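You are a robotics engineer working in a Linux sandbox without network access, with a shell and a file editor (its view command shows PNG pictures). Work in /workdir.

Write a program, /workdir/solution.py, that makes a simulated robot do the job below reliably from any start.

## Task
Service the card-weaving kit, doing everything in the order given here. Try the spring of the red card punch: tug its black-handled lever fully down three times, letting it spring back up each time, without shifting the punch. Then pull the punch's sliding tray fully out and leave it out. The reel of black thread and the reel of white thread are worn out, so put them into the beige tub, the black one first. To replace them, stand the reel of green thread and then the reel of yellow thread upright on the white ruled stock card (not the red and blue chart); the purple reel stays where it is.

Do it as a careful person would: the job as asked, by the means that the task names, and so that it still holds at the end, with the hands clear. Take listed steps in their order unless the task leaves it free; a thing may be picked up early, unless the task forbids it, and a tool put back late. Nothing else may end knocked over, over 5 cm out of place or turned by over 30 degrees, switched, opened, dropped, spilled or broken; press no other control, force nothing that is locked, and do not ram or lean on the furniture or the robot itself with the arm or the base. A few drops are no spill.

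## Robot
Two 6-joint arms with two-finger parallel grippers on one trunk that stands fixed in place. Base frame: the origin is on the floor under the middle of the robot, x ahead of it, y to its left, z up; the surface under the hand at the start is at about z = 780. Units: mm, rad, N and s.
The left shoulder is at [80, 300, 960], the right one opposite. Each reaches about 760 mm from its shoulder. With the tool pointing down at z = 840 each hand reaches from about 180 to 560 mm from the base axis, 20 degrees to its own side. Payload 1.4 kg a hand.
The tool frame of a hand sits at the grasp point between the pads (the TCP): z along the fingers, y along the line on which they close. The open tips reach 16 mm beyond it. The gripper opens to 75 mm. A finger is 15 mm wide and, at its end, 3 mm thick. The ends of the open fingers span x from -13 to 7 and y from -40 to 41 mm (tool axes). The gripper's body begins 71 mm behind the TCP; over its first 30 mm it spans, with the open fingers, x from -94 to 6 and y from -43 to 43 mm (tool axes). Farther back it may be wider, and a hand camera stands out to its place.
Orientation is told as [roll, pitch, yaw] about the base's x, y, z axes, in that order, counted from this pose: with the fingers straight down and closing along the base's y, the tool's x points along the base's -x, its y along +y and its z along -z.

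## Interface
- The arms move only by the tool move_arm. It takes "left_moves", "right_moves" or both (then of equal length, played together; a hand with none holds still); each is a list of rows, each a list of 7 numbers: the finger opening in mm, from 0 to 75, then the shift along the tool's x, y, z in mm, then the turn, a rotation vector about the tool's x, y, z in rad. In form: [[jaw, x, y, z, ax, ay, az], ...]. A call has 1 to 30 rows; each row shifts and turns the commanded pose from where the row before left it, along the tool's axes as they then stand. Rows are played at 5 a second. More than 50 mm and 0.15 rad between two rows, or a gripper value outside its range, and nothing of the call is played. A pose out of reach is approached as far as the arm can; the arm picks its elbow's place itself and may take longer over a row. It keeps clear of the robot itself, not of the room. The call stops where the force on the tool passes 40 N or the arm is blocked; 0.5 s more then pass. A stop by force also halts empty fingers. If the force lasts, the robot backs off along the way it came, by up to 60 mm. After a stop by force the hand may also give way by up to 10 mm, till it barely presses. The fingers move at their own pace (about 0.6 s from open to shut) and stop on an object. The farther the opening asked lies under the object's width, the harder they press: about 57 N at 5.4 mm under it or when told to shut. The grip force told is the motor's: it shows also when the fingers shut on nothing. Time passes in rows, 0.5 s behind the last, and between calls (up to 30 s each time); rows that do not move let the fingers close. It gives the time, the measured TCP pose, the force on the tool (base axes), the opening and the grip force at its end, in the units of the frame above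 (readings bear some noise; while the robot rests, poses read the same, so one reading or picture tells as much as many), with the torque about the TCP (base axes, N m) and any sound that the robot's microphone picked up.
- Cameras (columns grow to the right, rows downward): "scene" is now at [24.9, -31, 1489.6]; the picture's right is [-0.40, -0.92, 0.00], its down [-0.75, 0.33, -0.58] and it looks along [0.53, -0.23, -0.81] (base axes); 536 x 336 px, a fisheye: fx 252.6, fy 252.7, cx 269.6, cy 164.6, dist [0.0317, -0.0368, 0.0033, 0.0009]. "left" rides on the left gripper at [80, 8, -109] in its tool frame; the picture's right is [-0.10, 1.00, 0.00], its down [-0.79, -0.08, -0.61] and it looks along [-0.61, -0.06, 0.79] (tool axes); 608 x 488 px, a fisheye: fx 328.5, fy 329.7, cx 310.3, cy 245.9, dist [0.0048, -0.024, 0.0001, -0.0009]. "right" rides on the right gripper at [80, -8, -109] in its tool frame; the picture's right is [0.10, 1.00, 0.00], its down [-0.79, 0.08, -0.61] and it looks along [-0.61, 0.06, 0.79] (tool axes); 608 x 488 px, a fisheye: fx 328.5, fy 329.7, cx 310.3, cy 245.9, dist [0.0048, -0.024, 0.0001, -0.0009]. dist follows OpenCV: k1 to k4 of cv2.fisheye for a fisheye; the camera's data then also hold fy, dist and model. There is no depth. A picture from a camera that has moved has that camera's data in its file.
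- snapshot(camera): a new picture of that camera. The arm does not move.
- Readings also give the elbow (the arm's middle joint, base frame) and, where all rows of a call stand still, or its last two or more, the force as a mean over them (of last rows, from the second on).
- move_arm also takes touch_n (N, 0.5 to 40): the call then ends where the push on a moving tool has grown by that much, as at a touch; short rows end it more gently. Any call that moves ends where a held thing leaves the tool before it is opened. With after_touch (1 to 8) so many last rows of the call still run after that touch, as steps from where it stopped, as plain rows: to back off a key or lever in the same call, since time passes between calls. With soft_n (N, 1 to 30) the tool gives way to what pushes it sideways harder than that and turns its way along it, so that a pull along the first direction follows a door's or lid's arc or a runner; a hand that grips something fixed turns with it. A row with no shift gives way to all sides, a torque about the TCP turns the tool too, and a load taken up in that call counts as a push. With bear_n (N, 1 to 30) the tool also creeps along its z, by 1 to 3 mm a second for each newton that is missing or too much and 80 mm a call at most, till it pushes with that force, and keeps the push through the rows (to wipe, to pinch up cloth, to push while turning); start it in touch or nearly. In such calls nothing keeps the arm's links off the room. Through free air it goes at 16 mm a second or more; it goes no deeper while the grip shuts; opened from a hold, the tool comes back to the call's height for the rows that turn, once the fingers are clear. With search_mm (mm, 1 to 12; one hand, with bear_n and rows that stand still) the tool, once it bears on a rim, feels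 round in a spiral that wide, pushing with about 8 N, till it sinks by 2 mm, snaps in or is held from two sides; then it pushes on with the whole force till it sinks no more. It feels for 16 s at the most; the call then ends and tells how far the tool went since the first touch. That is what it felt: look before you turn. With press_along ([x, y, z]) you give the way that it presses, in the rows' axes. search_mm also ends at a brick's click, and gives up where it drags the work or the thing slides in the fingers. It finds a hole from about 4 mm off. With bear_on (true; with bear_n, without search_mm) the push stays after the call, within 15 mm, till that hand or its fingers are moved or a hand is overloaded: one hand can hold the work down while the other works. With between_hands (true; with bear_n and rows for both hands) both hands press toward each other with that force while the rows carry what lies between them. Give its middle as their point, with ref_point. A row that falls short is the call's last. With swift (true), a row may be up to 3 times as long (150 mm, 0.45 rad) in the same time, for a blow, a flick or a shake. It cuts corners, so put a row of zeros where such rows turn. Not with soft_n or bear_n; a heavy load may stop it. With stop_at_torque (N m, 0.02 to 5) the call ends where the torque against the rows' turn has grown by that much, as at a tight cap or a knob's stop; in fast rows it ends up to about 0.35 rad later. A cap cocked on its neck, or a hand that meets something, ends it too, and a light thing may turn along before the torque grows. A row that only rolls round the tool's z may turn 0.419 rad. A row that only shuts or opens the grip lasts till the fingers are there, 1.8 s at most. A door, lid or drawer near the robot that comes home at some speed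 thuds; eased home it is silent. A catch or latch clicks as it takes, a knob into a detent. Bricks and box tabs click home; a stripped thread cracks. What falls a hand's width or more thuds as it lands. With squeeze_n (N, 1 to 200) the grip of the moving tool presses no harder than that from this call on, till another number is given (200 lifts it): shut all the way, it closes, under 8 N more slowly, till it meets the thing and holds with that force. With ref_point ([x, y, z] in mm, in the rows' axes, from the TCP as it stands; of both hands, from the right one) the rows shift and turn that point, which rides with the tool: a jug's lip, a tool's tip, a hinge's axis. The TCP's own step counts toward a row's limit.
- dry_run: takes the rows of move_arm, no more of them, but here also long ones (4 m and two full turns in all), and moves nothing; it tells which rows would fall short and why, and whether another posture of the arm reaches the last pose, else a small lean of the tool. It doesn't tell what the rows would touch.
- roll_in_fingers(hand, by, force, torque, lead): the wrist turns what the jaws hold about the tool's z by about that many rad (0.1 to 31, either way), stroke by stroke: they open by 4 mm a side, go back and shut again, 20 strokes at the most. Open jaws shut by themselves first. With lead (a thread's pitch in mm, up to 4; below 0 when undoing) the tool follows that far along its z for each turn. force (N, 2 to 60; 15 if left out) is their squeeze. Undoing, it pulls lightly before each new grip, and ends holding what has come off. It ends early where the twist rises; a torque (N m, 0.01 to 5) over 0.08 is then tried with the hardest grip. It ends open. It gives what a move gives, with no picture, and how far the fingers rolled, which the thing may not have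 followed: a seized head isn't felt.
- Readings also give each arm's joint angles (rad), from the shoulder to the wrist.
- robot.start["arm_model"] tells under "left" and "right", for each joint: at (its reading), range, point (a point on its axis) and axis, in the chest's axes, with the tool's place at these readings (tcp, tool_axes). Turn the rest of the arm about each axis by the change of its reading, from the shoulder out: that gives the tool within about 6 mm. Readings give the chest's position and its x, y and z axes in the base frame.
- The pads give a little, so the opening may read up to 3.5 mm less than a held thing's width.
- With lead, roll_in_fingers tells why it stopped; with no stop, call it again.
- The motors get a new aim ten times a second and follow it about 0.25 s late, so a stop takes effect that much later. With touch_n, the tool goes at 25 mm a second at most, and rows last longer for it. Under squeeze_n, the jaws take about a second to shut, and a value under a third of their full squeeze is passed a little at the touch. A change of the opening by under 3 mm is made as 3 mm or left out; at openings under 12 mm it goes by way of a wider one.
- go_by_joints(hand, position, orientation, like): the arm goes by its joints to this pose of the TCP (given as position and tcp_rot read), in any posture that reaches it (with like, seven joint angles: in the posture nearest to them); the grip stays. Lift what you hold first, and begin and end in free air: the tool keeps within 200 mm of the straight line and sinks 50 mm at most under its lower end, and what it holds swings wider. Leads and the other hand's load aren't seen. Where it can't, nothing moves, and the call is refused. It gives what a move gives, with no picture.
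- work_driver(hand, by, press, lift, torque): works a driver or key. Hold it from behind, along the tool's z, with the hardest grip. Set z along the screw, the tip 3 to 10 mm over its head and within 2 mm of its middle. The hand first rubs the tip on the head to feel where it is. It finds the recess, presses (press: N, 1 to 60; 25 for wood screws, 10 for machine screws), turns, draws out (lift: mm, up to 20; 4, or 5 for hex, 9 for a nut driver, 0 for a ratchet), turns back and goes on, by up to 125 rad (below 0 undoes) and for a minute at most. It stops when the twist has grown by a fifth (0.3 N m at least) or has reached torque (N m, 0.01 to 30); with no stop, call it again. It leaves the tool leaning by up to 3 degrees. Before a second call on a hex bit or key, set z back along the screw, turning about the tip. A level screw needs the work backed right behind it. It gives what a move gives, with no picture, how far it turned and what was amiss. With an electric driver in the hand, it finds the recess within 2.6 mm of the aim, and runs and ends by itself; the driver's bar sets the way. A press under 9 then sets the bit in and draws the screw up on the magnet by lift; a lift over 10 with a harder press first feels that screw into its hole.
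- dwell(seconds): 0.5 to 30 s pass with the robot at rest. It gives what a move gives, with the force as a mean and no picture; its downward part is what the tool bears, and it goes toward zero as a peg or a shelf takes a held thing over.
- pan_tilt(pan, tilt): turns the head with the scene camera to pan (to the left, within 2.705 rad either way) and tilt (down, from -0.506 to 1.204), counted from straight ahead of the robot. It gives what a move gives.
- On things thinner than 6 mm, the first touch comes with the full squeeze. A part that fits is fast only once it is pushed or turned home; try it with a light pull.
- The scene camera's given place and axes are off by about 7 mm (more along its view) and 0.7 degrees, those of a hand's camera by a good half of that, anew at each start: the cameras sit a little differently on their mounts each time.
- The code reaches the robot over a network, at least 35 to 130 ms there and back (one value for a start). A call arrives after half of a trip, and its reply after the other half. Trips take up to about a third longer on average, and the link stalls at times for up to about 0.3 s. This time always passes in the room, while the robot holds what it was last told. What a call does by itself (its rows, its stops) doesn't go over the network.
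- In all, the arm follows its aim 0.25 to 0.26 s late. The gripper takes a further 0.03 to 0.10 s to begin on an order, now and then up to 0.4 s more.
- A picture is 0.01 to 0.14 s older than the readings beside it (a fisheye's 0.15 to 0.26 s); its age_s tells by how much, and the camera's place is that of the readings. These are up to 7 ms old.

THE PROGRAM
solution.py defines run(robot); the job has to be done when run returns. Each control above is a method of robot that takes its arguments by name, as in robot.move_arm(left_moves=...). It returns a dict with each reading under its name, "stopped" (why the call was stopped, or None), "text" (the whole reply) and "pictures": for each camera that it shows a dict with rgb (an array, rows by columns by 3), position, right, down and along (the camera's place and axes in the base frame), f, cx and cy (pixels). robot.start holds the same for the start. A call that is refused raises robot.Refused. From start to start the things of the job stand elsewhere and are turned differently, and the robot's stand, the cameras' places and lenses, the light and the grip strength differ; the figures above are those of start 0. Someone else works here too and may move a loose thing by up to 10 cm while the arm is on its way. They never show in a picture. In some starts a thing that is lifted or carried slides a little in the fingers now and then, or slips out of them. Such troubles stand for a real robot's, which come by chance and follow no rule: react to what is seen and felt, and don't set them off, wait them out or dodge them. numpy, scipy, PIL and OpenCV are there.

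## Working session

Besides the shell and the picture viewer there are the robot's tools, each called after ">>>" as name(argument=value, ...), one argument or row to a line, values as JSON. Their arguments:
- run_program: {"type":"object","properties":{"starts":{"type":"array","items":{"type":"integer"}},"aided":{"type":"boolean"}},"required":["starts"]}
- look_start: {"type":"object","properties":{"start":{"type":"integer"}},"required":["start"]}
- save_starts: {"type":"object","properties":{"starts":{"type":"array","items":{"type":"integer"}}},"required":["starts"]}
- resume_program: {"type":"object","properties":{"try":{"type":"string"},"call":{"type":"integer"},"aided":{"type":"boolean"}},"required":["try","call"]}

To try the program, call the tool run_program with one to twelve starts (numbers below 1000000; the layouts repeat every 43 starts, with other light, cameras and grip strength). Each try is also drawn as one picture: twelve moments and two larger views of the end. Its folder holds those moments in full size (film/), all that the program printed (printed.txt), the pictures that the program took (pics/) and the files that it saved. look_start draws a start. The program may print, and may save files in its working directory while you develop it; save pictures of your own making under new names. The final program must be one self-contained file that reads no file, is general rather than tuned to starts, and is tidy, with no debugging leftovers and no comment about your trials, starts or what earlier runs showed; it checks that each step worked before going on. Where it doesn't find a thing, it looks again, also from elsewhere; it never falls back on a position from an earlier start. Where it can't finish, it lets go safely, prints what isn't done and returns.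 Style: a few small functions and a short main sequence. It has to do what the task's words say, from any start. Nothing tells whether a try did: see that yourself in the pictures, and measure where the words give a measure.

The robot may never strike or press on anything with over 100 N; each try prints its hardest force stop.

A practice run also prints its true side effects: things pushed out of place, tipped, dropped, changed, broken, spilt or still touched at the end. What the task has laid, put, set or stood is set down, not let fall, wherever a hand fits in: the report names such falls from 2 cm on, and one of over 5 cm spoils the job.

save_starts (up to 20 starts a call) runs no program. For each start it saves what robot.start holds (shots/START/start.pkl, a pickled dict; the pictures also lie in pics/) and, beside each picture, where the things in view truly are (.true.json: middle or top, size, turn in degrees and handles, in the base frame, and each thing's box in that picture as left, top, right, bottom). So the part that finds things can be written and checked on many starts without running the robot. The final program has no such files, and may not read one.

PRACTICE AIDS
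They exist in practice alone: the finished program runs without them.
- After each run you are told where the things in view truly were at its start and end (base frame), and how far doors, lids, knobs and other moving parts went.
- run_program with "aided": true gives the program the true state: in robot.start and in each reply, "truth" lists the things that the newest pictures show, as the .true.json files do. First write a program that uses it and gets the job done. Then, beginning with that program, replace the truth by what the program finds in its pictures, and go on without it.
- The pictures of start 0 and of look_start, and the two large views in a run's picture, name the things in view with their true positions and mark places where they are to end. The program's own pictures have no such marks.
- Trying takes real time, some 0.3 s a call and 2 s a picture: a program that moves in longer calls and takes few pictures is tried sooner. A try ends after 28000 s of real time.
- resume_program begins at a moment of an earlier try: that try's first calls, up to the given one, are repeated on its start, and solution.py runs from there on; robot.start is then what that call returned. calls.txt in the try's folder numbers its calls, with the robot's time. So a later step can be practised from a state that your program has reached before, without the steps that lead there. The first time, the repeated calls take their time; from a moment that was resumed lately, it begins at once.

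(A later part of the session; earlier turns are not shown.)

```bash
cd /workdir && cat src/d_hand.py src/e_find.py
```

```text
# ---------------------------------------------------------------- arms

JOINTS = [0, 1, 3, 4, 5, 6]
OPEN, NO_REEL, TOUCH = 75.0, 13.0, 6.5
FINGERTIPS = np.array([[4.3, -39.6, 16.0], [4.3, 39.6, 16.0]])
# Likely size of the errors of: joint readings, arm base (turn, shift), tool length, camera mount (turn, shift).
ERROR_SIZES = np.r_[rad([0.8, 0.4, 0.6, 3.5, 3.5, 3.5]), rad([0.3, 0.4, 0.1]), [25, 15, 8], [2, 2, 4],
                    rad([0.3] * 3), [4] * 3]
SAG, BACKLASH = np.r_[0, rad(0.55), np.zeros(19)], rad(0.14)
STIFFNESS = np.array([1e5, 1e5, 1e5, 1.3e4, 1.3e4, 1.3e4])  # of the joints, N mm per rad
FRICTION = np.array([3.5, 11, 6, 5.5, 5.5, 5]) / 1000  # by how much they trail their aim
LONGEST_LEAD = 0.158  # an aim much farther ahead of a joint counts as a blocked arm


class Hand:
    """One arm: its kinematics, corrected by the errors found from its camera, and its moves."""

    def __init__(self, robot, side):
        start, model = robot.start, robot.start["arm_model"][side]
        chest = rigid(Rotation.from_matrix(np.transpose(start["chest axes"])).as_rotvec(), start["chest position"])
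        self.robot, self.side, self.reading, self.slack = robot, side, start, np.zeros(6)
        self.at, self.limits = np.array(model["at"])[JOINTS], np.array(model["range"])[JOINTS]
        self.limits += [0.06, -0.06]
        self.limits[2, 0] = 0.56  # short of the stretched elbow
        self.points = carry(chest, np.array(model["point"])[JOINTS])
        self.axes = np.array(model["axis"])[JOINTS] @ chest[:3, :3].T
        self.tool_at = chest @ rigid(Rotation.from_matrix(np.transpose(model["tool_axes"])).as_rotvec(), model["tcp"])
        self.mount = np.linalg.inv(self.nominal(self.q)) @ camera_pose(start["pictures"][side])
        self.errors, self.aim = SAG, self.q
        self.jaw, self.tips = OPEN, None
        self.held = self.load = self.way_back = None  # of a reel: its name, its pose in the tool's frame, its old place

    def told(self, name):
        return np.array(self.reading[f"{self.side}_{name}"])

    @property
    def q(self):
        return self.told("joint angles")[JOINTS] + self.slack

    def links(self, q):
        steps = rigid(self.axes * (q - self.at)[..., None], self.points) @ rigid(shift=-self.points)
        return list(itertools.accumulate(np.moveaxis(steps, -3, 0), np.matmul))

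    def nominal(self, q):
        """The tool's pose as the robot reckons it."""
        return self.links(q)[-1] @ self.tool_at

    def base(self):
        return rigid(self.errors[6:9], self.points[0] + self.errors[9:12]) @ rigid(shift=-self.points[0])

    def tool(self, q=None):
        """The tool's true pose."""
        q = self.q if q is None else q
        return self.base() @ self.nominal(q + self.errors[:6]) @ rigid(shift=self.errors[12:15])

    def lens(self):
        """The camera's true pose in the tool's frame."""
        return self.mount @ rigid(self.errors[15:18], self.errors[18:21])

    def heading(self, point):
        return bearing(point - self.points[0])

    def solve(self, poses):
        """Joint readings that give true tool poses (n, 4, 4), and which of them are in reach."""
        goals = np.linalg.inv(self.base()) @ poses @ rigid(shift=-self.errors[12:15])
        q = np.tile(self.at, (len(goals), 1))
        q[:, 0] = self.axes[0, 2] * self.heading(place(goals))
        q[:, 5] = 0
        for _ in range(16):
            links = np.stack(self.links(q + self.errors[:6]), 1)
            now = links[:, -1] @ self.tool_at
            shift, turn = between(now, goals)
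            axes = np.einsum("njab,jb->nja", links[..., :3, :3], self.axes)
            arms = place(now)[:, None] - np.einsum("njab,jb->nja", links[..., :3, :3], self.points) - place(links)
            effect = np.concatenate([np.cross(axes, arms) @ now[:, :3, :3], 200 * axes @ now[:, :3, :3]], 2)
            miss = np.c_[shift, 200 * turn]
            for _ in range(2):  # the second time without the joints that are held by their limits
                step = np.linalg.solve(effect @ effect.swapaxes(1, 2) + 25 * np.eye(6), effect @ miss[..., None])[..., 0]
                effect *= (np.clip(q + step, *self.limits.T) != q)[..., None]
            q = np.clip(q + step / np.maximum(1, np.abs(step).max(1, keepdims=True) / 0.4), *self.limits.T)
        return q, length(miss) < 0.5

    def strain(self, q):
        """The cost of postures near the joints' limits, or near the stretched elbow, where the arm wavers."""
        margin = np.minimum(q - self.limits[:, 0], self.limits[:, 1] - q).min(1)
        return 20 * np.maximum(0.2 - margin, 0) + (np.maximum(0.8 - q[:, 2], 0) / 0.06) ** 2

    def room(self, things, poses):
        """Clearance of the hand, with what it holds, at tool poses."""
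        room = gaps(things, poses, hand_balls(self.jaw)).min(0)
        return room if self.load is None else np.minimum(room, gaps(things, poses @ self.load, REEL_BALLS).min(0))

    def play(self, path, **options):
        """Command a row for each set of joint angles."""
        poses = self.nominal(np.vstack([self.aim, path]))
        rows = np.c_[(np.full(len(path), self.jaw), *between(poses[:-1], poses[1:]))].tolist()
        for first in range(0, len(rows), 30):
            before = self.q
            self.reading = self.robot.move_arm(**{f"{self.side}_moves": rows[first:first + 30]}, **options)
            self.slack[0] = np.clip(self.slack[0] + before[0] - self.q[0], -BACKLASH, BACKLASH)
            if self.reading["stopped"]:
                self.aim = self.q
                raise Failed(f"the {self.side} arm stopped: {self.reading['stopped']}")
        self.aim = np.array(path[-1])

    def settle(self):
        """Forget an aim that the arm is plainly not following; the robot resets it where it falls short."""
        if np.abs(self.aim - self.q).max() > 0.035:
            self.aim = self.q

    def glide(self, way, pace=40.0, rest=0):
        """Ease through joint waypoints at up to pace mm a row, then rest for some rows."""
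        way = np.vstack([self.aim, way])
        fine = np.vstack([np.linspace(a, b, 10, endpoint=False) for a, b in zip(way, way[1:])] + [way[-1]])
        poses = self.nominal(fine)
        shift, turn = between(poses[:-1], poses[1:])
        done = np.r_[0, np.cumsum(np.maximum(length(shift), 320 * length(turn)) + 1e-6)]
        count = int(done[-1] / pace) + 3
        stops = np.cumsum(np.minimum(np.minimum(np.arange(count), np.arange(count)[::-1]) + 1, 3))
        stops = np.r_[stops / stops[-1], np.ones(rest)] * done[-1]
        self.play(np.transpose([np.interp(stops, done, joint) for joint in fine.T]))

    def steer(self, pose, within=np.inf):
        """Make a short move to a tool pose, then take up what friction leaves till the hand is within so many mm."""
        q = self.solve(pose[None])[0][0]
        for _ in range(7):
            self.settle()
            self.glide([self.aim + q - self.q], pace=12, rest=2)
            shift, turn = between(self.tool(), self.tool(q))
            if length(shift) < within and length(turn) < within / 60 or self.borne() > TOUCH:
                break

    def follow(self, path, within):
        """Come down a path, most exactly at its end. Returns whether it got there without bearing on something."""
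        for left, pose in zip(range(len(path), 0, -1), path):
            self.steer(pose, within * min(left, 3))
            if self.borne() > TOUCH:
                return False
        return True

    def haul(self, pose, force, direction, point=(0, 0, 0)):
        """Draw what is gripped to a pose, with a force that acts at a point of the tool's frame.

        Returns how many N it lacked in a direction.
        """
        q, point = self.solve(pose[None])[0][0], rigid(shift=point)
        levers = place((self.tool(q + 1e-4 * np.eye(6)) - self.tool(q)) @ point) / 1e-4
        lead = q - self.q + levers @ force / STIFFNESS + FRICTION * np.tanh((q - self.q) / 0.01)
        self.glide([self.q + lead / max(1, np.abs(lead).max() / LONGEST_LEAD)], 12)
        return place((pose - self.tool()) @ point) @ direction / ((levers @ direction) ** 2 / STIFFNESS).sum()

    def borne(self):
        return self.told("wrist_force")[2]

    def grip(self, jaw, force=30):
        """Set the fingers; returns their opening."""
        self.jaw = min(float(jaw), OPEN)
        self.play([self.aim] * 5, squeeze_n=force)
        return self.width()

    def width(self):
        return float(self.told("gripper_width"))

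    def check_load(self):
        if self.held and self.width() < NO_REEL:
            raise Failed(f"the {self.held} reel has left the fingers")

    def view(self):
        """A picture from the hand at rest."""
        self.reading = self.robot.dwell(seconds=0.5)
        view = View(self.robot.snapshot(camera=self.side)["pictures"][self.side])
        view.hand, view.q, view.pose = self, self.q, self.tool() @ self.lens()
        for part in hand_parts(self.width()):
            view.paint(view.free, carry(self.tool(), part), 0, 4)
        view.free[int(view.pixels(carry(self.tool(), np.array([[6.0, 0, -72]])))[0, 1]):] = 0
        return view


def calibrate(hand, views, ties):
    """Fit the arm's errors so that its views agree on the table's grain and show the fingertips where they are.

    The hand is turned by some degrees from how it is read, but its place at the start is read well.
    """
    own = [v for v in views if v.hand is hand]
    ties = [tie for tie in ties if hand in (tie[0].hand, tie[1].hand)]

    def misfits(scaled):
        hand.errors = SAG + scaled * ERROR_SIZES
        for view, pose in zip(own, hand.tool(np.array([v.q for v in own])) @ hand.lens()):
            view.pose = pose
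        parts = [np.zeros((0, 2))]
        for a, b, rays_a, rays_b in ties:
            here, there = on_table(a.pose, rays_a), on_table(b.pose, rays_b)
            spread = 0.008 * (length(here - place(a.pose)) + length(there - place(b.pose)))
            parts.append((here - there)[:, :2] / spread[:, None])
        tips = [] if hand.tips is None else 2 * (own[0].pixels(FINGERTIPS, hand.lens()) - hand.tips).ravel()
        return np.vstack(parts), np.r_[scaled, tips, place(hand.tool(hand.at) - hand.tool_at) / 3]

    scaled = (hand.errors - SAG) / ERROR_SIZES
    for outlier in (8, 4, 2, 1, 1, 1):
        apart, rest = misfits(scaled)
        weight = 1 / (1 + (length(apart)[:, None] / outlier) ** 2)
        slopes = [np.r_[(weight * (a - apart)).ravel(), r - rest] / 0.01
                  for a, r in map(misfits, scaled + 0.01 * np.eye(len(scaled)))]
        scaled = scaled - np.linalg.lstsq(np.transpose(slopes), np.r_[(weight * apart).ravel(), rest], rcond=None)[0]
    misfits(scaled)


# ---------------------------------------------------------------- finding things

def outline(half_x, half_y, z, count=5):
    """Points along a rectangle's edges and their outward directions."""
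    along = np.linspace(-0.9, 0.9, count)
    points = np.vstack([grid([-1, 1], along, [1]), grid(along, [-1, 1], [1])])
    return points * (half_x, half_y, z), np.trunc(points) * (1, 1, 0)


def rings(*sizes, count=12):
    """Points on circles (radius, z) and their outward directions."""
    return np.vstack([ring(*size, count) for size in sizes]), np.tile(ring(1, 0, count), (len(sizes), 1))


def reel_pattern(colour, flange="white"):
    ends = np.repeat([Z, -Z], 8, 0)
    face, out = rings((9, REEL_HALF), (9, -REEL_HALF), count=8)
    return [(flange, face, ends), ("brighter", face - 8.2 * out, ends, face - 1.5 * out),
            (colour, *rings((12.3, -12), (12.3, 0), (12.3, 12))),
            ("brighter", np.vstack([face + 6.5 * out, face - 7 * out]), np.vstack([ends, ends]),
             np.vstack([face + 3.5 * out, face - 4 * out]))]


def fallen_pattern(colour):
    """A reel that shows its side more than its ends, with a dark groove between the thread and each flange."""
    def pair(radius, z):
        return rings((radius, z), (radius, -z))[0]

    out, ends = rings((1, 0), (1, 0))[1], np.repeat([Z, -Z], 12, 0)
    banks = [pair(14, 19.5), pair(12.3, 11.5)] if colour == "pale" else [pair(14, 19.5)]
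    return [(colour, pair(12.3, 8), out),
            ("pale", np.vstack([pair(14, 19.5), pair(9, REEL_HALF)]), np.vstack([out, ends])),
            ("edge", np.vstack([pair(14.5, 9), pair(16, 19.5)]), np.vstack([out, out]),
             np.vstack([pair(10.3, 9), pair(11.5, 19.5)])),
            *[("groove", pair(12.6, 15.5), out - 0.5 * ends, bank) for bank in banks]]


def vessel_pattern(colour, rim, height, *walls):
    lip, out = rings((rim, height), count=48)
    wall, facing = rings(*walls)
    return [(colour, wall - 3 * facing, 0.5 * Z - facing), ("not " + colour, (lip + 6 * out)[::2], -out[::2]),
            (colour, wall, facing + 0.3 * Z), ("rim", lip + 2 * out, Z, lip - 1.5 * out)]


def tub_pattern():
    wall, facing = rings((57, 68), (54, 45))
    smooth = ("smooth", np.vstack([wall - 3 * facing, wall]), np.vstack([0.5 * Z - facing, facing - 0.1 * Z]))
    return vessel_pattern("beige", 62, 95, (60, 85), (57, 62)) + [smooth]


def card_pattern():
    edge, out = outline(63.5, 38, 0)
    return [("white", grid([-45, 0, 45], [-22, 22], [0]), Z), ("not white", edge + 10 * out, Z),
            ("white", edge - 8 * out, Z), ("brighter", edge + 2 * out, Z, edge - 2 * out)]


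def punch_pattern():
    bed, out = outline(75, 55, 15)
    top, free = outline(71, 52, 60)[0] + 75 * X, out[:, 0] < 1
    bed, side, up = bed[free] - 75 * X, out[free], np.tile(Z, (len(top), 1))
    return [("red", np.vstack([grid([-125, -50], [-35, 35], [15]), grid([25, 80], [-35, 35], [60])]), Z),
            ("not red", np.vstack([bed + 18 * side, (top + 18 * out)[out[:, 0] > -1]]), Z),
            ("red", np.vstack([bed - 13 * Z, bed - 3 * side, top - 3 * out]),
             np.vstack([side + 0.4 * Z, up[free], up])),
            ("not red", np.vstack([bed + 2 * side, bed + 2 * side - 15 * Z]), np.vstack([-side, side]) + 0.4 * Z),
            ("black", TAB + grid([-3], [-12, 0, 12], [-8, 0, 8]), Z - X)]


# Terms: (what is expected, at which points, facing which way[, points to compare them with]).
PATTERNS = {
    "punch": punch_pattern(),
    "lever": [("dark", grid(np.linspace(-180, -130, 6), [-10, 0, 10], [-6, 0, 6]), -X),
              ("not dark", grid([-180, -165], [-10, 0, 10], [-17, -13, 13, 17]), -X)],
    "tray": [("dark", np.vstack([grid([-3], [-14, 0, 14], [-12, 0, 10]), grid([1], [-14, 0, 14], [13])]), Z - X),
             ("not dark", np.vstack([grid([-3], [-20, 20], [-9, 0, 9]), grid([-4], [-10, 0, 10], [-18]),
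                                     grid([5], [-10, 0, 10], [16])]), Z - X)],
    "tub": tub_pattern(),
    "dish": vessel_pattern("grey", 47.5, 33, (46, 28), (43, 20)),
    "card": card_pattern(),
    **{name: reel_pattern("grey" if name == "white" else name) for name in REELS},
    # Milder patterns for things whose place is about known: the tray may be out, a reel in shade.
    "known punch": punch_pattern()[1:-1],
    **{"known " + name: reel_pattern("pale" if name == "white" else name, "pale") for name in REELS},
    **{"fallen " + name: fallen_pattern("pale" if name == "white" else name) for name in REELS},
}


def contrast(kind, outer, inner):
    """How clearly pairs of tones (poses, pairs, 4) show a bright inner side, a groove, any edge, or a rim."""
    if kind == "brighter":
        return np.tanh(2 * np.maximum(inner - outer, 0)[..., 0])
    if kind == "groove":
        return np.tanh(6 * (inner - outer)[..., 0])
    if kind == "edge":
        return np.tanh(length((inner - outer) * (4, 8, 8, 0))) ** 2
    across, along = (length((inner - other) * (6, 15, 15, 0)) for other in (outer, np.roll(inner, 1, 1)))
    return np.tanh(np.maximum(across - 2 * along, 0))


def agreement(views, poses, kind, points, facing, others=None):
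    """How well the views bear out one term of a pattern at each pose, from 0 to 1."""
    total, seen = np.full(len(poses), 0.02), np.full(len(poses), 0.08)
    facing, size = np.broadcast_to(facing, points.shape), length(points).max()
    for view in views:
        offset = place(view.pose) - place(poses)
        near = np.flatnonzero((length(offset) < 2 * view.range) & (size - offset @ view.pose[:3, 2] > 0.6 * length(offset)))
        for part in np.array_split(near, len(near) // 8000 + 1) if len(near) else ():
            eye, here = np.einsum("na,nab->nb", offset[part], poses[part, :3, :3]), carry(poses[part], points)
            if others is None:
                value = view.read(view.match(kind.split()[-1]), here)
                value = 1 - value if kind.startswith("not") else value
            else:
                value = contrast(kind, view.read(view.tones, here), view.read(view.tones, carry(poses[part], others)))
            distance = length(eye[:, None] - points)
            slant = (eye @ facing.T - (points * facing).sum(1)) / distance
            weight = (np.abs(slant) < 0.3 if kind == "edge" else slant > 0.25) & np.isfinite(value)
            if view.depth is not None:
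                weight &= distance < view.read(view.depth, here)
            weight = weight / (0.5 + np.square(np.square(distance / view.range)))
            total[part] += (weight * np.nan_to_num(value)).mean(1)
            seen[part] += weight.mean(1)
    return np.maximum(total / seen, 0)


def rate(name, views, poses):
    """The poses that best fit a thing's pattern, best first, and their scores; poor ones drop out term by term."""
    terms = np.zeros((len(poses), 0))
    for term in PATTERNS[name]:
        terms = np.c_[terms, agreement(views, poses, *term)]
        scores = np.exp(np.log(terms + 0.1).mean(1)) - 0.1
        best = np.argsort(-scores)[:max(300, len(poses) // 6)]
        poses, terms, scores = poses[best], terms[best], scores[best]
    return poses, np.minimum(scores, terms.min(1) + 0.3)


def best(name, views, poses):
    poses, scores = rate(name, views, poses)
    return poses[0], scores[0]


def fit(name, views, poses, turn, shift, loyalty=0.0):
    """The best pose near the given ones, and its score.

    turn and shift are the first steps about the base's axes; loyalty is the score that it costs to leave
    the first pose by a mm, which holds a fit still where the views tell little.
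    """
    dice, points, first = np.random.default_rng(0), PATTERNS[name][0][1], poses[0]
    for size in 0.7 ** np.arange(8):
        poses, scores = rate(name, views, poses)
        drift = length(carry(poses - first, points)).mean(1) if loyalty else 0
        order = np.argsort(loyalty * drift - scores)[:int(40 * size) + 6]
        pose, score = poses[order[0]], scores[order[0]]
        seeds, steps = poses[order[np.arange(200) % len(order)]], size * dice.normal(size=(2, 200, 3))
        tries = rigid(steps[0] * turn, place(seeds) + steps[1] * shift) @ rigid(shift=-place(seeds)) @ seeds
        poses = np.vstack([poses[order], tries])
    mistaken = name in REELS and any(best(other, views, pose[None])[1] > score + 0.01 for other in REELS)
    return pose, 0.0 if mistaken else score
```

```bash
cd /workdir && cat src/f_bench.py
```

```text
# ---------------------------------------------------------------- the bench: what is where, and how to get there

GUESS, FOUND, LIKELY, SURE = 0.4, 0.55, 0.6, 0.65  # scores of a fit
LEVEL = X + Y
FLIP = about(X, np.pi)
# How a fallen reel may rest on the ground: on its side or on its head.
FALLEN = np.vstack([rigid(np.outer(np.arange(12) * np.pi / 12, Z), REEL_RADIUS * Z) @ about(Y, np.pi / 2),
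                    [rigid(shift=REEL_HALF * Z) @ FLIP]])
# For the search of each thing: the grid's step and the turns that look different.
SEARCHES = {"punch": (16, np.arange(40) * np.pi / 20), "card": (12, np.arange(12) * np.pi / 12),
            "dish": (6, [0]), "tub": (10, [0]), **dict.fromkeys(REELS, (4, [0]))}
# Views that calibrate a hand: heading in the sweep, tilt, yaw, lean (degrees), reach and height over the table.
SURVEY = [(-32, 8, 10, 0, 330, 200), (-24, 32, 30, -12, 520, 190), (-12, 12, -35, 14, 390, 170),
          (0, 0, 50, 0, 280, 170), (2, 34, -10, 0, 540, 180), (14, 14, 30, -16, 400, 200),
          (24, 30, -35, 12, 490, 200), (32, 6, -15, 0, 330, 190)]
YAWS = rad(np.arange(0, 360, 10))


def upright(reel):
    return reel[2, 2] > 0.97


def facing(reel, point):
    """A reel's pose, flipped if need be so that its z is on the side of a point."""
    return reel if reel[:3, 2] @ (point - place(reel)) > 0 else reel @ FLIP


def spread(spots, turns):
    return (rigid(shift=spots)[:, None] @ turns).reshape(-1, 4, 4)


def whole(name):
    return "punch" if name in ("lever", "tray") else name


def way_in(goals, rise, slant, pitch=0.0, steps=4):
    """Paths (n, steps, 4, 4) that come down by rise to goal poses, from slant back and tilted further by pitch.

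    They begin a little nearer to the robot, since the arm reaches less far higher up.
    """
    share, back, away = np.linspace(1, 0, steps)[:, None], np.cross(Z, goals[:, :3, 1]), place(goals) * LEVEL
    shift = share[..., None] * rise * (Z + np.reshape(slant, (-1, 1)) * back - 0.1 * away / length(away)[:, None])
    return (rigid(shift=shift) @ goals @ about(Y, -share * pitch)).swapaxes(0, 1)


class Bench:
    """Both hands, their views so far, and the poses of the things."""

    def __init__(self, robot):
        self.robot, self.things, self.views, self.ties = robot, {}, [], []
        self.hands = [Hand(robot, side) for side in ("right", "left")]
        self.working, self.tugs, self.pulled, self.placed = None, 0, 0.0, set()

    def nearest(self, point, hands=None):
        return min(hands or self.hands, key=lambda hand: length(point - hand.points[0]))

    def within(self, name, points):
        """Whether points lie over the inside of the tub or the dish."""
        if name not in self.things:
            return np.zeros(np.shape(points)[:-1], bool)
        return length((points - place(self.things[name]))[..., :2]) < {"tub": 55, "dish": 42}[name]

    def floor(self, points):
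        return TABLE + 4 * (self.within("tub", points) | self.within("dish", points))

    def binned(self, name):
        return name in REELS and name in self.things and self.within("tub", place(self.things[name]))

    def note(self, name, pose):
        """Take down a thing's new pose; its parts and what is in it go along."""
        for reel in filter(self.binned, REELS if name == "tub" else ()):
            self.things[reel] = rigid(shift=place(pose - self.things[name])) @ self.things[reel]
        self.things[name] = pose
        if name == "punch":
            self.things.update(lever=pose @ lever_frame(0), tray=pose @ rigid(shift=TAB - self.pulled * X))

    def slide_tray(self, pulled):
        self.pulled = pulled
        self.note("punch", self.things["punch"])

    def vacant(self, name, spots):
        """The spots that no other thing of the same kind takes up."""
        kind, room = (REELS, 24) if name in REELS else (("tub", "dish", "card"), 70)
        for other in without(self.things, name).keys() & kind:
            spots = spots[length((spots - place(self.things[other]))[:, :2]) > room]
        return spots

    def search(self, name, views, middle=None):
        """The best pose of a thing in views, around a point or anywhere in reach, and its score."""
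        step, turns = SEARCHES[name]
        if middle is None:
            spots = grid(np.arange(-200, 950, step), np.arange(-1100, 1100, step), [TABLE])
            reach = np.min([length((spots - hand.points[0])[:, :2]) for hand in self.hands], 0)
            shown = np.any([length(spots - place(view.pose)) < 1.6 * view.range for view in views], 0)
            spots = spots[(reach > 200) & (reach < 780) & shown]
        else:
            spots = grid(*(np.arange(m - 130, m + 130, step) for m in middle[:2]), [TABLE])
        spots = self.vacant(name, spots)
        if name in REELS:
            return self.search_reel(name, views, spots, name)
        pattern = "known punch" if name == "punch" and self.pulled else name
        return fit(pattern, views, spread(spots, about(Z, np.array(turns))), 0.08 * Z * (len(turns) > 1), step / 2 * LEVEL)

    def search_reel(self, name, views, spots, standing):
        """Look at spots for a reel that stands, by the pattern named, or else has fallen."""
        spots = spots * LEVEL + np.outer(self.floor(spots), Z)
        found = [fit(standing, views, spread(spots + REEL_HALF * Z, np.eye(4)), 0, 2 * LEVEL)]
        if found[0][1] < SURE:
            fallen, score = fit("fallen " + name, views, spread(spots, FALLEN), 0.08 * Z, 2 * LEVEL)
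            leaning, better = fit("fallen " + name, views, fallen[None], 0.2, 3)
            found += [(fallen, score - 0.04), (leaning, better - 0.12)]  # this pattern is more easily met by chance
        return max(found, key=lambda each: each[1])

    def obstacles(self, name, view):
        """A view with what the other things, and a reel in the hand, hide of a thing."""
        things = without(self.things, whole(name))
        if view.hand.held:
            things[view.hand.held] = view.hand.tool(view.q) @ view.hand.load
        return view.behind(things)

    def update(self, name, view, doubt=0.0):
        """Find a known thing again, at its place or else around it. Returns whether it was found.

        doubt: by how much a new place must fit better than the old one to be believed.
        """
        old, views = self.things[name], [self.obstacles(name, view)]
        fallen, mild = name in REELS and not upright(old), name == "punch" or name in REELS and not doubt
        pattern, turns = ("fallen " if fallen else "known " if mild else "") + name, fallen or name in ("punch", "card")
        if name in SEARCHES:
            pose, score = fit(pattern, views, old[None], 0.03 * Z * turns, 4 * LEVEL, loyalty=0.004)
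        else:
            across = Z if name == "lever" else Y
            pose, score = best(name, views, old @ rigid(shift=np.outer(np.arange(-10, 10, 0.5), across)))
        if name in SEARCHES and score < SURE - 1.6 * doubt:
            elsewhere = self.search(name, views, place(old))
            pose, score = elsewhere if elsewhere[1] > max(SURE, score + 0.15) else (pose, score)
        if score >= max(FOUND, best(pattern, views, old[None])[1]) + doubt:
            self.note(name, pose)
        return score >= FOUND

    def look_in_tub(self, name, view):
        """See where a reel that is in the tub has come to rest."""
        spots = carry(self.things["tub"], grid(*[np.arange(-39, 40, 3)] * 2, [4]))
        spots = self.vacant(name, spots[length(spots - place(self.things["tub"])) < 39])
        pose, score = self.search_reel(name, [self.obstacles(name, view)], spots, "known " + name)
        if score >= FOUND:
            self.note(name, pose)
        return score >= FOUND

    def sight(self, name, eyes, point):
        """Clearance of the lines of sight from camera places to a point of a thing."""
        line = rigid(shift=point + np.linspace(0.1, 0.9, 15)[:, None, None] * (eyes - point)).reshape(-1, 4, 4)
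        return gaps(without(self.things, name), line, np.zeros((1, 4)))[1:].min(0, initial=99).reshape(15, -1).min(0)

    def look(self, hand):
        """Take a view and tie it to the earlier ones by the table's grain."""
        view = hand.view()
        view.find_grain()
        for other in sorted(self.views, key=lambda v: length(place(v.pose) - place(view.pose)))[:6]:
            shared = shared_grain(view, other)
            if shared:
                self.ties.append((view, other, *shared))
        self.views.append(view)
        if hand.tips is not None:
            calibrate(hand, self.views, self.ties)
        view.find_tones(300)
        return view

    def forget(self):
        """Free the memory of the views so far; only their grain is still of use."""
        for view in self.views:
            view.tones = view.matches = None

    def in_plain_view(self, name, view):
        point, eye = place(self.things[name]) + 20 * Z, place(view.pose)
        return (np.isfinite(view.read(view.tones, point[None, None])).all() and length(point - eye) < 400
                and (name == "punch" or self.sight(name, eye[None], point)[0] > 8))

    def refresh(self, hand, wanted):
        """Look, and bring the things in plain view up to date. Returns whether the wanted one is among them."""
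        view, found, before = self.look(hand), False, dict(self.things)
        hand.check_load()
        for name in [name for name in (*SEARCHES, "lever", "tray") if name in self.things]:
            if name == wanted:
                found = self.update(name, view)
            elif self.binned(name):
                if wanted == "tub":
                    self.look_in_tub(name, view)
            elif name in SEARCHES and self.in_plain_view(name, view):
                self.update(name, view, doubt=0.1)
        shift = place(self.things[wanted] - before[wanted])
        for name, old in before.items():  # a small shift is the hand's own error, which holds for the neighbours too
            if self.things[name] is old and length(shift) < 8 and length(place(old - before[wanted])) < 70:
                self.things[name] = rigid(shift=shift) @ old
        return found

    def choose(self, hands, paths, costs, jaw, things, room=12.0, loads=None):
        """Cost, hand and index of the cheapest path of tool poses (n, steps, 4, 4), given reach and clearance.

        loads: the pose in the tool's frame of the reel that is carried along each path.
        """
        least, balls, goals = (np.inf, None, None), hand_balls(jaw), paths[:, -1]
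        for hand in hands:
            swing = np.abs(wrap(bearing(goals[:, :3, 1]) - np.pi / 2 - hand.heading(place(goals))))
            own = np.where(swing < 2.3, costs + 2 * swing + length(place(goals) - hand.points[0]) / 200, np.inf)
            for batch in np.array_split(np.argsort(own), len(own) // 400 + 1):
                worst = np.zeros((len(batch), 2))
                for step in range(paths.shape[1])[::-1]:
                    batch, worst = (each[own[batch] + worst.sum(1) < least[0]] for each in (batch, worst))
                    if not len(batch):
                        break
                    q, reached = hand.solve(paths[batch, step])
                    batch, worst, q = batch[reached], worst[reached], q[reached]
                    cost = crowding(gaps(things, paths[batch, step], balls), room)
                    if loads is not None:
                        clear = gaps(without(things, "gripped"), paths[batch, step] @ loads[batch], REEL_BALLS)
                        cost += crowding(clear[1:] + 2, 9)
                    worst = np.maximum(worst, np.c_[cost, hand.strain(q)])
                total = own[batch] + worst.sum(1)
                if (total < least[0]).any():
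                    least = total.min(), hand, batch[total.argmin()]
        if least[1] is None:
            raise Failed("no clear way within reach")
        return least

    def travel(self, hand, pose, pace=40.0):
        """Go to a tool pose by the joints, in an arch that clears the known things and, by its height, moved ones."""
        if self.working not in (None, hand):
            self.park(self.working)
        self.working = hand
        hand.settle()
        along = np.linspace(0, 1, 25)[:, None]
        line = hand.aim + along * (hand.solve(pose[None])[0][0] - hand.aim)
        arches = grid([0], -np.arange(0, 0.7, 0.06), [0, 0.25], [0], [0], [0])
        ways = np.clip(line + arches[:, None] * np.sin(np.pi * along) ** 0.5, *hand.limits.T)
        poses, points = hand.tool(ways.reshape(-1, 6)), place(hand.tool(line))
        lack = np.zeros(len(ways))
        height = 45 if hand.held in ("green", "yellow") else 118  # low for a reel that is not to topple if it slips
        for things, wanted, climb in ((self.things, 28, 0.3), ({}, height, 1.2)):
            room = hand.room(things, poses).reshape(len(ways), -1)
            wanted = np.minimum(wanted, np.minimum(room[0, 0] + climb * length(points - points[0]),
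                                                   room[0, -1] + climb * length(points - points[-1])))
            lack += np.maximum(wanted - 2 - room, 0).max(1) * (1 if things else 0.1)
        hand.glide(ways[lack.argmin(), 1:], pace)

    def around(self, hand, heading, reach, height):
        """A pose in the arm's own polar terms."""
        return rigid(heading * Z, [*hand.points[0, :2], TABLE + height]) @ rigid(shift=reach * X)

    def park(self, hand):
        self.working = None
        self.travel(hand, self.around(hand, rad(25) * np.sign(hand.points[0, 1]), 250, 210) @ attitude(0, rad(5)))
        self.working = None

    def survey(self, hand):
        """Sweep the table with a hand's camera, and calibrate the hand on those views."""
        punch, outward, views = self.things["punch"], np.sign(hand.points[0, 1]), []
        middle = outward * np.clip(outward * (hand.heading(place(punch)) + bearing(punch[:3, 0])) / 2, -0.35, 1.0)
        for heading, tilt, yaw, lean, reach, height in SURVEY:
            pose = self.around(hand, middle + rad(heading), reach, height) @ attitude(rad(yaw), rad(tilt), rad(lean))
            while hand.room(self.things, pose[None])[0] < 55:
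                pose = rigid(shift=10 * Z - 10 * about(Z, middle + rad(heading))[:3, 0]) @ pose
            self.travel(hand, pose)
            views.append(self.look(hand))
        hand.tips = np.array([find_fingertip(views, uv) for uv in views[0].pixels(FINGERTIPS, hand.lens())])
        calibrate(hand, self.views, self.ties)

    def view_point(self, hands, name, point, side, slant=0.2):
        """Bring a hand's camera to where it sees a point, from the side and slant asked if it can. Returns the hand."""
        yaw, tilt, distance = grid(YAWS, rad(np.arange(0, 56, 5)), [155, 210]).T
        poses = rigid(shift=point) @ attitude(yaw, tilt) @ rigid(shift=np.outer(distance, (0.1, 0, -1)))
        hidden = np.maximum(15 - self.sight(name, place(poses @ hands[0].lens()), point), 0)
        costs = 8 * np.abs(tilt - slant) + 8 * np.abs(wrap(yaw - self.nearest(point, hands).heading(point) - side))
        _, hand, index = self.choose(hands, poses[:, None], costs + distance / 50 + 2 * hidden, OPEN, self.things, room=50)
        self.travel(hand, poses[index])
        return hand

    def peer(self, name):
        """Look for a reel straight down into the tub; rolled sideways, a hand gets its camera over a far one too."""
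        tub = place(self.things["tub"])
        hand = self.nearest(tub)
        tilt, roll, back = grid(rad(np.arange(25, 56, 5)), rad([-110, -90, 90, 110]), np.arange(0, 121, 15)).T
        turns = attitude(hand.heading(tub), tilt) @ about(Z, roll)
        eyes = carry(rigid(hand.heading(tub) * Z, tub), 270 * Z - np.outer(back, X))
        poses = rigid(shift=eyes - place(turns @ hand.lens())) @ turns
        _, _, index = self.choose([hand], poses[:, None], 10 * tilt + (back / 25) ** 2, OPEN, self.things, room=40)
        self.travel(hand, poses[index])
        return self.look_in_tub(name, self.look(hand))

    def find_top(self, name):
        """Look at one end of a fallen reel, to tell by the hole which end is its top."""
        point = place(self.things[name])
        hand = self.nearest(point)
        axis = facing(self.things[name], hand.points[0])[:3, 2]
        side, slant = (0, 0.2) if axis[2] > 0.7 else (wrap(bearing(-axis) - hand.heading(point)), 0.7)
        if not self.refresh(self.view_point(self.hands, name, point, side, slant), name):
            raise Failed(f"the {name} reel is not where it seemed to be")
        view = self.views[-1]
        reel = facing(self.things[name], place(view.pose))
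        end = view.read(view.tones, carry(reel, grid(range(-5, 6), range(-5, 6), [REEL_HALF]))[None])[..., 0]
        self.things[name] = reel if np.median(end) - end.min() > 0.24 else reel @ FLIP

    def inspect(self, name, hands=None):
        """Look at a thing afresh; if it is not about its old place, from other sides and then all over."""
        part, name, hands, first = name, whole(name), hands or self.hands, len(self.views)
        for side in (0, 0.8, -0.8):
            hand = self.view_point(hands, part, place(self.things[part]) + 15 * Z, side)
            if self.refresh(hand, name) or side and self.locate(name, self.views[first:], place(self.things[name])):
                return
        self.hunt(name, hands, first)

    def locate(self, name, views, middle=None, least=LIKELY):
        """Search for a thing in several views. Returns whether it was found."""
        pose, score = self.search(name, views, middle)
        if score >= least:
            self.note(name, pose)
        return score >= least

    def hunt(self, name, hands, first):
        """Sweep all that the hands reach for a thing. A reel that was lost and shows nowhere may be in the tub."""
        for hand in hands:
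            for heading in rad(np.array([45, 20, -5, -30, -55, -80])) * -np.sign(hand.points[0, 1]):
                for reach in (420, 600):
                    with contextlib.suppress(Failed):
                        self.view_point([hand], name, place(self.around(hand, heading, reach, 40)), 0)
                    self.look(hand)
                if self.locate(name, self.views[-4:]):
                    return
        lost = name in REELS and name in self.things
        if not (lost and (self.binned(name) or self.peer(name)) or self.locate(name, self.views[first:], least=FOUND)):
            raise Failed(f"the {name} {'reel ' * (name in REELS)}is nowhere to be seen")

    def glance(self, pan):
        """A view from the head."""
        self.robot.pan_tilt(pan=pan, tilt=0.9)
        self.robot.dwell(seconds=0.5)
        view = View(self.robot.snapshot(camera="scene")["pictures"]["scene"])
        view.find_tones(900)
        return view

    def explore(self):
        """Find the punch from the head, then calibrate both hands and find everything with them."""
        for hand in self.hands:
            hand.glide(hand.solve((rigid(shift=[-30, 0, 70]) @ hand.tool())[None])[0])
            self.park(hand)
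        views = [self.glance(pan) for pan in (0, -0.7)]
        if not (self.locate("punch", views)
                or self.locate("punch", views + [self.glance(pan) for pan in (-1.4, 0.7, 1.4)], least=GUESS)):
            raise Failed("the punch is nowhere to be seen")
        for hand in self.hands:
            self.survey(hand)
        self.hands = [hand for hand in self.hands if sum(tie[0].hand is hand for tie in self.ties) >= 6]
        if not self.hands:
            raise Failed("the table's grain is too faint to steer by")
        for name in SEARCHES:
            middle = place(self.things[name]) if name in self.things else None
            if not self.locate(name, self.views, middle) and name != "purple":
                self.hunt(name, self.hands, 0)

    def approach(self, name, plan):
        """Hover at the start of a planned path till a look shows nothing moved. Returns the hand and the path."""
        for _ in range(5):
            hand, path, jaw = plan()
            before = dict(self.things)
            self.travel(hand, path[0], 25 if hand.held else 40)
            if not hand.held:
                hand.grip(jaw)
            hand.steer(path[0], 5)
            if not self.refresh(hand, name):
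                self.inspect(whole(name), [hand] if hand.held else None)
            elif all(length(carry(self.things[key] - before[key], 20 * np.eye(3))).max() < 8 for key in before):
                return hand, rigid(shift=place(self.things[name] - before[name])) @ path
        raise Failed(f"could not get over the {name}")

    def withdraw(self, hand):
        """Back a hand out of wherever it is, by the clearest way up."""
        rise = 120 if self.within("tub", place(hand.tool())) else 50
        slant, pitch = grid([0, 0.15, 0.3, 0.6, 1.5], [0, 0.2]).T
        ways = way_in(np.tile(hand.tool(), (len(slant), 1, 1)), rise, slant, pitch, 6)[:, -2::-1]
        poses = ways.reshape(-1, 4, 4)
        room = np.where(hand.solve(poses)[1], np.minimum(hand.room(self.things, poses), 15), -20)
        for pose in ways[room.reshape(len(ways), -1).sum(1).argmax()]:
            hand.steer(pose)
```

```bash
cd /workdir && cat src/g_job.py
```

```text
# ---------------------------------------------------------------- the punch

STROKE = rad(3)  # by which the lever is turned at a time
LEVER_JAW, TRAY_JAW = 66, 52
TRAY_PULL = 8.0  # well short of what would drag the punch


def plan_lever(bench):
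    """The way to the handle (3 poses) and down its arc.

    One finger goes over the handle and one under it, like a wrench, since the wrist is too soft for a sideways pull.
    """
    roll, swing, slope = rad(grid([-90, 90], np.arange(-40, 41, 5), np.arange(0, 17, 2))).T
    share = np.linspace(0, 1, 4)
    holds = attitude(swing[:, None], np.pi / 2 + np.outer(slope, 1 - share)) @ about(Z, roll[:, None])
    arcs = bench.things["lever"] @ about(Y, -LEVER_TRAVEL * share) @ rigid(shift=-HANDLE * X) @ holds @ rigid(shift=3 * X)
    paths = np.concatenate([arcs[:, :1] @ rigid(shift=np.outer([-84, -56, -28], Z)), arcs], 1)
    costs = 5 * np.abs(swing) + 15 * slope
    _, hand, index = bench.choose(bench.hands, paths, costs, LEVER_JAW, without(bench.things, "lever"))
    return hand, paths[index], LEVER_JAW


def lever_angle(bench, hand):
    """How far down the lever is, going by the hand that holds it."""
    x, _, z = place(np.linalg.inv(bench.things["lever"]) @ hand.tool())
    return np.arctan2(-z, -x)


def pull_down(bench, hand, count):
    """Turn the gripped lever till more force takes it no farther, then yield to its spring."""
    rest, force, thrust, way = bench.things["lever"], 2.5, 3.0, []
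    while len(way) < 18 and hand.width() > 12:
        way.append(hand.q)
        angle = lever_angle(bench, hand)
        if angle > LEVER_TRAVEL - rad(1.5):
            bench.tugs = count
        lever = rest @ about(Y, -angle)
        inward, _, up = lever[:3, :3].T
        lacking = hand.haul(rest @ about(Y, -STROKE) @ np.linalg.inv(rest) @ hand.tool(), thrust * inward - force * up, -up,
                            place(np.linalg.inv(hand.tool()) @ lever @ rigid(shift=-385 * X)))
        if bench.tugs == count and lever_angle(bench, hand) < angle + STROKE / 3:
            break
        force = min(force + 0.65 + np.clip(lacking, -1, 0.6), 11)
        thrust = np.clip(thrust + 0.5 * hand.told("wrist_force") @ inward, -5, 12)  # so as not to drag the punch
    hand.glide(way[min(4, len(way) - 1):][::-1], 10)


def tug_lever(bench, count):
    """Grip the handle, pull it fully down and let it spring back."""
    if bench.tugs >= count:
        return
    hand, path = bench.approach("lever", lambda: plan_lever(bench))
    try:
        if hand.follow(path[1:4], 3) and 14 < hand.grip(0, 70) < 28:
            pull_down(bench, hand, count)
    finally:
        hand.grip(OPEN)
        hand.steer(path[0])
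    if bench.tugs < count:
        bench.inspect("tray")  # shows the whole punch
        raise Failed("the lever was missed or did not go fully down")


def see_lever_up(bench):
    """The look before each tug shows that the lever is up; this is the look after the last."""
    bench.approach("lever", lambda: plan_lever(bench))


def plan_tray(bench):
    """The way to the tab (4 poses), out along the runner, and up (1 pose)."""
    tab, left = bench.things["tray"], TRAY_TRAVEL - bench.pulled
    first, last, swing, roll, hurry, height = grid(rad(np.arange(25, 62, 3)), rad(np.arange(10, 50, 5)),
                                                   rad([-10, 0, 10]), rad([-15, 0, 15]), [1, 1.5], [0, 3, 6]).T
    share = np.linspace(0, 1, 7)
    tilts = first[:, None] + (last - first)[:, None] * np.minimum(hurry[:, None] * share, 1)
    pulls = (tab @ rigid(shift=np.outer(height, Z))[:, None] @ rigid(shift=np.outer(-left * share, X))
             @ attitude(swing[:, None], tilts) @ about(Z, roll[:, None]) @ rigid(shift=(2, 0, -6)))
    paths = np.concatenate([way_in(pulls[:, 0], 42, 0.6)[:, :-1], pulls, way_in(pulls[:, -1], 45, 0)[:, :1]], 1)
    costs = 6 * np.abs(first - last) + 2 * np.abs(first - 0.7) + 30 * np.abs(swing) + 20 * np.abs(roll) + hurry + height / 4
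    _, hand, index = bench.choose(bench.hands, paths, costs, TRAY_JAW, without(bench.things, "tray"), room=15)
    return hand, paths[index], TRAY_JAW


def draw_out(hand, runner, out):
    """Take the gripped tray along the runner's poses and on, till a firm pull takes it no farther."""
    force = 2.5
    for pose in runner:
        force = min(force + np.clip(hand.haul(pose, force * out, out), 0, 1.5), TRAY_PULL)
    for _ in range(8):
        force, beyond = min(force + 1.5, TRAY_PULL), place(hand.tool() - runner[-1]) @ out
        if beyond > 25 or hand.width() < 26:
            break
        hand.haul(rigid(shift=(beyond + 5) * out) @ runner[-1], force * out, out)
        if force == TRAY_PULL and place(hand.tool() - runner[-1]) @ out < beyond + 0.7:
            break
    hand.haul(hand.tool(), 0 * out, out)


def tray_is_out(bench):
    """Look from above how far out the tray is."""
    bench.inspect("tray")
    punch = bench.things["punch"]
    slides = punch @ rigid(shift=TAB - grid(np.arange(TRAY_TRAVEL + 1), np.arange(-3, 4), [0]))
    tab, score = best("tray", bench.views[-1:], slides)
    if score >= GUESS:
        pulled = place(slides[0] - tab) @ punch[:3, 0]
        bench.slide_tray(pulled if pulled > 10 else 0)  # a shut tray's place is better known from the punch
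    return score >= GUESS and bench.pulled > TRAY_TRAVEL - 5


def pull_tray(bench):
    """Pinch the tray's tab, draw it to its stop and see that it stays there."""
    if tray_is_out(bench):
        return
    hand, path = bench.approach("tray", lambda: plan_tray(bench))
    if not hand.follow(path[1:4], 2) or not 26 < hand.grip(0, 15) < 44:
        raise Failed("the tray's tab was missed")
    bench.slide_tray(TRAY_TRAVEL)
    draw_out(hand, path[4:-1], -bench.things["punch"][:3, 0])
    hand.grip(TRAY_JAW)
    hand.steer(path[-1])
    if not tray_is_out(bench):
        raise Failed("the tray is not fully out")


# ---------------------------------------------------------------- the reels

PICK_JAW, RELEASE_JAW = 46, {"tub": 36, "card": 46}


def standing_error(bench, hand, axes):
    """The least lean at which a hand can set a reel on the card, for each of its axes in the tool's frame."""
    yaw, tilt = grid(YAWS, rad(np.arange(-45, 51, 5))).T
    poses = rigid(shift=place(bench.things["card"]) + 50 * Z) @ attitude(yaw, tilt)
    ups = poses[hand.solve(poses)[1], 2, :3]
    return np.arccos((axes @ ups.T).max(1, initial=-1).clip(-1, 1))


def plan_pick(bench, name, goal):
    """The way to a reel, for a hand and in a hold that can take it to its goal."""
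    reel = bench.things[name]
    axis, stands = reel[:3, 2], abs(reel[2, 2]) > 0.97
    yaw, tilt, lean = grid(YAWS, rad(np.arange(0 if upright(reel) else -45, 56, 5)), rad(np.arange(-24, 25, 8))).T
    turns = attitude(yaw, tilt, lean)
    askew = np.abs(np.arcsin(turns[:, :3, 1] @ axis))
    fair = askew < (0.43 if stands else 0.15)
    turns, costs = turns[fair], (4 * np.abs(tilt - 0.25) + 6 * np.abs(lean) + 25 * askew)[fair]
    which, along, slant = grid(np.arange(len(turns)), [4, 9, 13] if stands else [18], [0, 0.4]).T
    which = which.astype(int)
    spots = place(reel) - np.outer(np.copysign(along, turns[which, :3, 2] @ axis), axis)  # the nearer flange is gripped
    goals = rigid(shift=spots) @ turns[which] @ rigid(shift=(2, 0, -9) if stands else (0, 0, -10))
    costs = costs[which] + np.abs(along - 9 * (goal == "tub")) / 3 + 2 * slant
    paths, loads, options = way_in(goals, 52, slant), np.linalg.inv(goals) @ reel, []
    things = {**without(bench.things, name), "gripped": reel}
    for hand in bench.hands:
        if goal == "card":
            extra = 400 * standing_error(bench, hand, axis @ turns[:, :3, :3])[which] ** 2
        else:
            extra = max(0, length((place(bench.things["tub"]) - hand.points[0])[:2]) - 600)
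        with contextlib.suppress(Failed):
            options.append(bench.choose([hand], paths, costs + extra, PICK_JAW, things, loads=loads))
    if not options:
        raise Failed(f"no way to grip the {name} reel")
    _, hand, index = min(options, key=lambda option: option[0])
    return hand, paths[index], PICK_JAW


def on_card(bench, hand):
    """Tool axes that hold the reel upright and spots that leave room for a second, each with their costs.

    A reel that stood on its head can only be laid down, to be stood up in a second go.
    """
    up = hand.load[:3, 2]
    yaw, off = grid(YAWS, rad([-90, *range(-20, 21, 5), 90])).T
    spots = grid([-38, -30, -15, 0, 15, 30, 38], [-12, 0, 12], [0])
    return (attitude(yaw, np.arctan2(-up[0], -up[2]) + off, np.arcsin(up[1])), 400 * off ** 2,
            carry(bench.things["card"], spots), np.abs(np.abs(spots[:, 0]) - 30) / 5 + np.abs(spots[:, 1]) / 4)


def in_tub(bench, hand):
    """Tool axes, and spots as low in the tub as the hand may get and to one side, each with their costs."""
    middle = place(bench.things["tub"])
    yaw, tilt, lean = rad(grid(np.arange(-45, 46, 15), np.arange(10, 56, 5), [-16, -8, 0, 8, 16])).T
    spots = np.vstack([ring(radius, z, count) for radius, count in ((27, 16), (14, 6)) for z in range(2, 39, 4)])
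    spots = spots[spots[:, 0] > -15]
    return (attitude(hand.heading(middle) + yaw, tilt, lean), 4 * np.abs(tilt - 0.25) + 4 * np.abs(lean),
            carry(rigid(hand.heading(middle) * Z, middle), spots), (spots[:, 2] / 5) ** 2 - np.minimum(np.abs(spots[:, 1]), 19))


def plan_put(bench, hand, goal):
    """The way to set the held reel down on the card or in the tub."""
    turns, turn_costs, spots, spot_costs = (on_card if goal == "card" else in_tub)(bench, hand)
    spots[:, 2] += bench.floor(spots) - TABLE
    feet = place(turns @ hand.load)
    feet[:, 2] = carry(turns @ hand.load, REEL_BALLS[:, :3])[..., 2].min(1)
    goals = spread(spots, rigid(shift=-feet) @ turns)
    paths = way_in(goals, 52, 0.1) if goal == "card" else way_in(goals, 115, 0.05, 0.1, 7)
    things = {"binned" if bench.binned(name) else name: pose for name, pose in bench.things.items()}
    _, _, index = bench.choose([hand], paths, np.add.outer(spot_costs, turn_costs).ravel(), RELEASE_JAW[goal], things,
                               room=10, loads=np.broadcast_to(hand.load, goals.shape))
    return hand, paths[index], hand.jaw


def pick(bench, name, goal):
    """Grip a reel and lift it. Returns the hand."""
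    hand, path = bench.approach(name, lambda: plan_pick(bench, name, goal))
    if not hand.follow(path[1:], 1.6) or not NO_REEL < hand.grip(0, 20) < 36:
        raise Failed(f"the {name} reel was missed")
    hand.held, hand.load, hand.way_back = name, np.linalg.inv(hand.tool()) @ bench.things.pop(name), path
    hand.load[1, 3] = 0  # the fingers have centred it
    bench.placed.discard(name)
    for pose in path[-2::-1]:
        hand.steer(pose)
    bench.look(hand)
    hand.check_load()
    return hand


def let_go(bench, hand, jaw):
    bench.things[hand.held], hand.held, hand.load = hand.tool() @ hand.load, None, None
    hand.grip(jaw)


def set_down(bench, hand, path, jaw, feel):
    """Bring the held reel down a path, feel for the ground if asked, let go and back off."""
    hand.follow(path[1:], 2)
    for _ in range(4 * feel):
        if hand.borne() < TOUCH - 1:
            hand.steer(rigid(shift=-3 * Z) @ hand.tool())
    hand.check_load()
    if hand.tool()[2, 3] > path[-1, 2, 3] + REEL_HALF:  # more than a reel can slide in the fingers
        bench.things["snag"] = rigid(shift=place(hand.tool() @ hand.load) - 2 * REEL_HALF * Z)
        raise Failed(f"the {hand.held} reel met something on its way down")
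    let_go(bench, hand, jaw)
    for pose in path[-2::-1]:
        if pose[2, 3] > hand.tool()[2, 3] + 5:
            hand.steer(pose)
    hand.grip(OPEN)


def put(bench, hand, goal):
    name = hand.held
    try:
        hand, path = bench.approach(goal, lambda: plan_put(bench, hand, goal))
    finally:
        bench.things.pop("snag", None)
    set_down(bench, hand, path, RELEASE_JAW[goal], feel=goal == "card")
    bench.placed.add(name)


def arrived(bench, name, goal):
    """Look whether a reel is in the tub, or stands wholly on the card; one that fell there is to be set down anew."""
    bench.inspect(goal)
    if not (bench.binned(name) and (bench.look_in_tub(name, bench.views[-1]) or bench.peer(name))):
        bench.inspect(name)
    if goal == "tub":
        return bench.binned(name)
    if not upright(bench.things[name]):
        bench.find_top(name)
    x, y, _ = np.abs(place(np.linalg.inv(bench.things["card"]) @ bench.things[name]))
    return name in bench.placed and upright(bench.things[name]) and x < 63.5 - REEL_RADIUS and y < 38 - REEL_RADIUS


def move_reel(bench, name, goal):
    """Take a reel to its goal, unless it is there, and see that it has arrived."""
    hand = bench.working
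    if not (hand and hand.held):
        if arrived(bench, name, goal):
            return
        hand = pick(bench, name, goal)
    put(bench, hand, goal)
    if not arrived(bench, name, goal):
        raise Failed(f"the {name} reel is not where it was put")


# ---------------------------------------------------------------- the job

def recover(bench):
    """After a mishap, free the working hand; a reel that it still holds stays in it."""
    hand = bench.working
    if hand is None:
        return
    hand.reading = bench.robot.dwell(seconds=1.5)
    hand.settle()
    if hand.held and hand.width() < NO_REEL:
        name = hand.held
        let_go(bench, hand, PICK_JAW)
        below = place(bench.things[name])
        bench.things[name] = rigid(shift=[*below[:2], bench.floor(below) + REEL_HALF])
    elif not hand.held:
        hand.grip(max(hand.jaw, hand.width() + 16))
    bench.withdraw(hand)


def retry(bench, step, *arguments):
    for left in range(5)[::-1]:
        bench.forget()
        try:
            return step(bench, *arguments)
        except (Failed, bench.robot.Refused) as trouble:
            print(trouble)
            with contextlib.suppress(Failed, bench.robot.Refused):
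                recover(bench)
            if not left:
                raise


def clear_hands(bench):
    """Take a reel that is still held back to where it came from, and draw the hand away."""
    hand = bench.working
    if hand and hand.held:
        bench.travel(hand, hand.way_back[0], 25)
        set_down(bench, hand, hand.way_back, PICK_JAW, feel=True)
    if hand:
        bench.park(hand)


STEPS = [
    ("the first tug at the lever", tug_lever, 1),
    ("the second tug", tug_lever, 2),
    ("the third tug", tug_lever, 3),
    ("seeing the lever spring back", see_lever_up),
    ("pulling the tray out", pull_tray),
    ("the black reel into the tub", move_reel, "black", "tub"),
    ("the white reel into the tub", move_reel, "white", "tub"),
    ("the green reel onto the card", move_reel, "green", "card"),
    ("the yellow reel onto the card", move_reel, "yellow", "card"),
    ("seeing that the green reel still stands there", move_reel, "green", "card"),
]


def run(robot):
    bench, left = Bench(robot), list(STEPS)
    try:
        bench.explore()
        while left:
            retry(bench, *left[0][1:])
            left.pop(0)
    except (Failed, robot.Refused) as trouble:
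        print(f"Stopped: {trouble}. Not done: {', '.join(step[0] for step in left)}.")
    with contextlib.suppress(Failed, robot.Refused):
        retry(bench, clear_hands)
```

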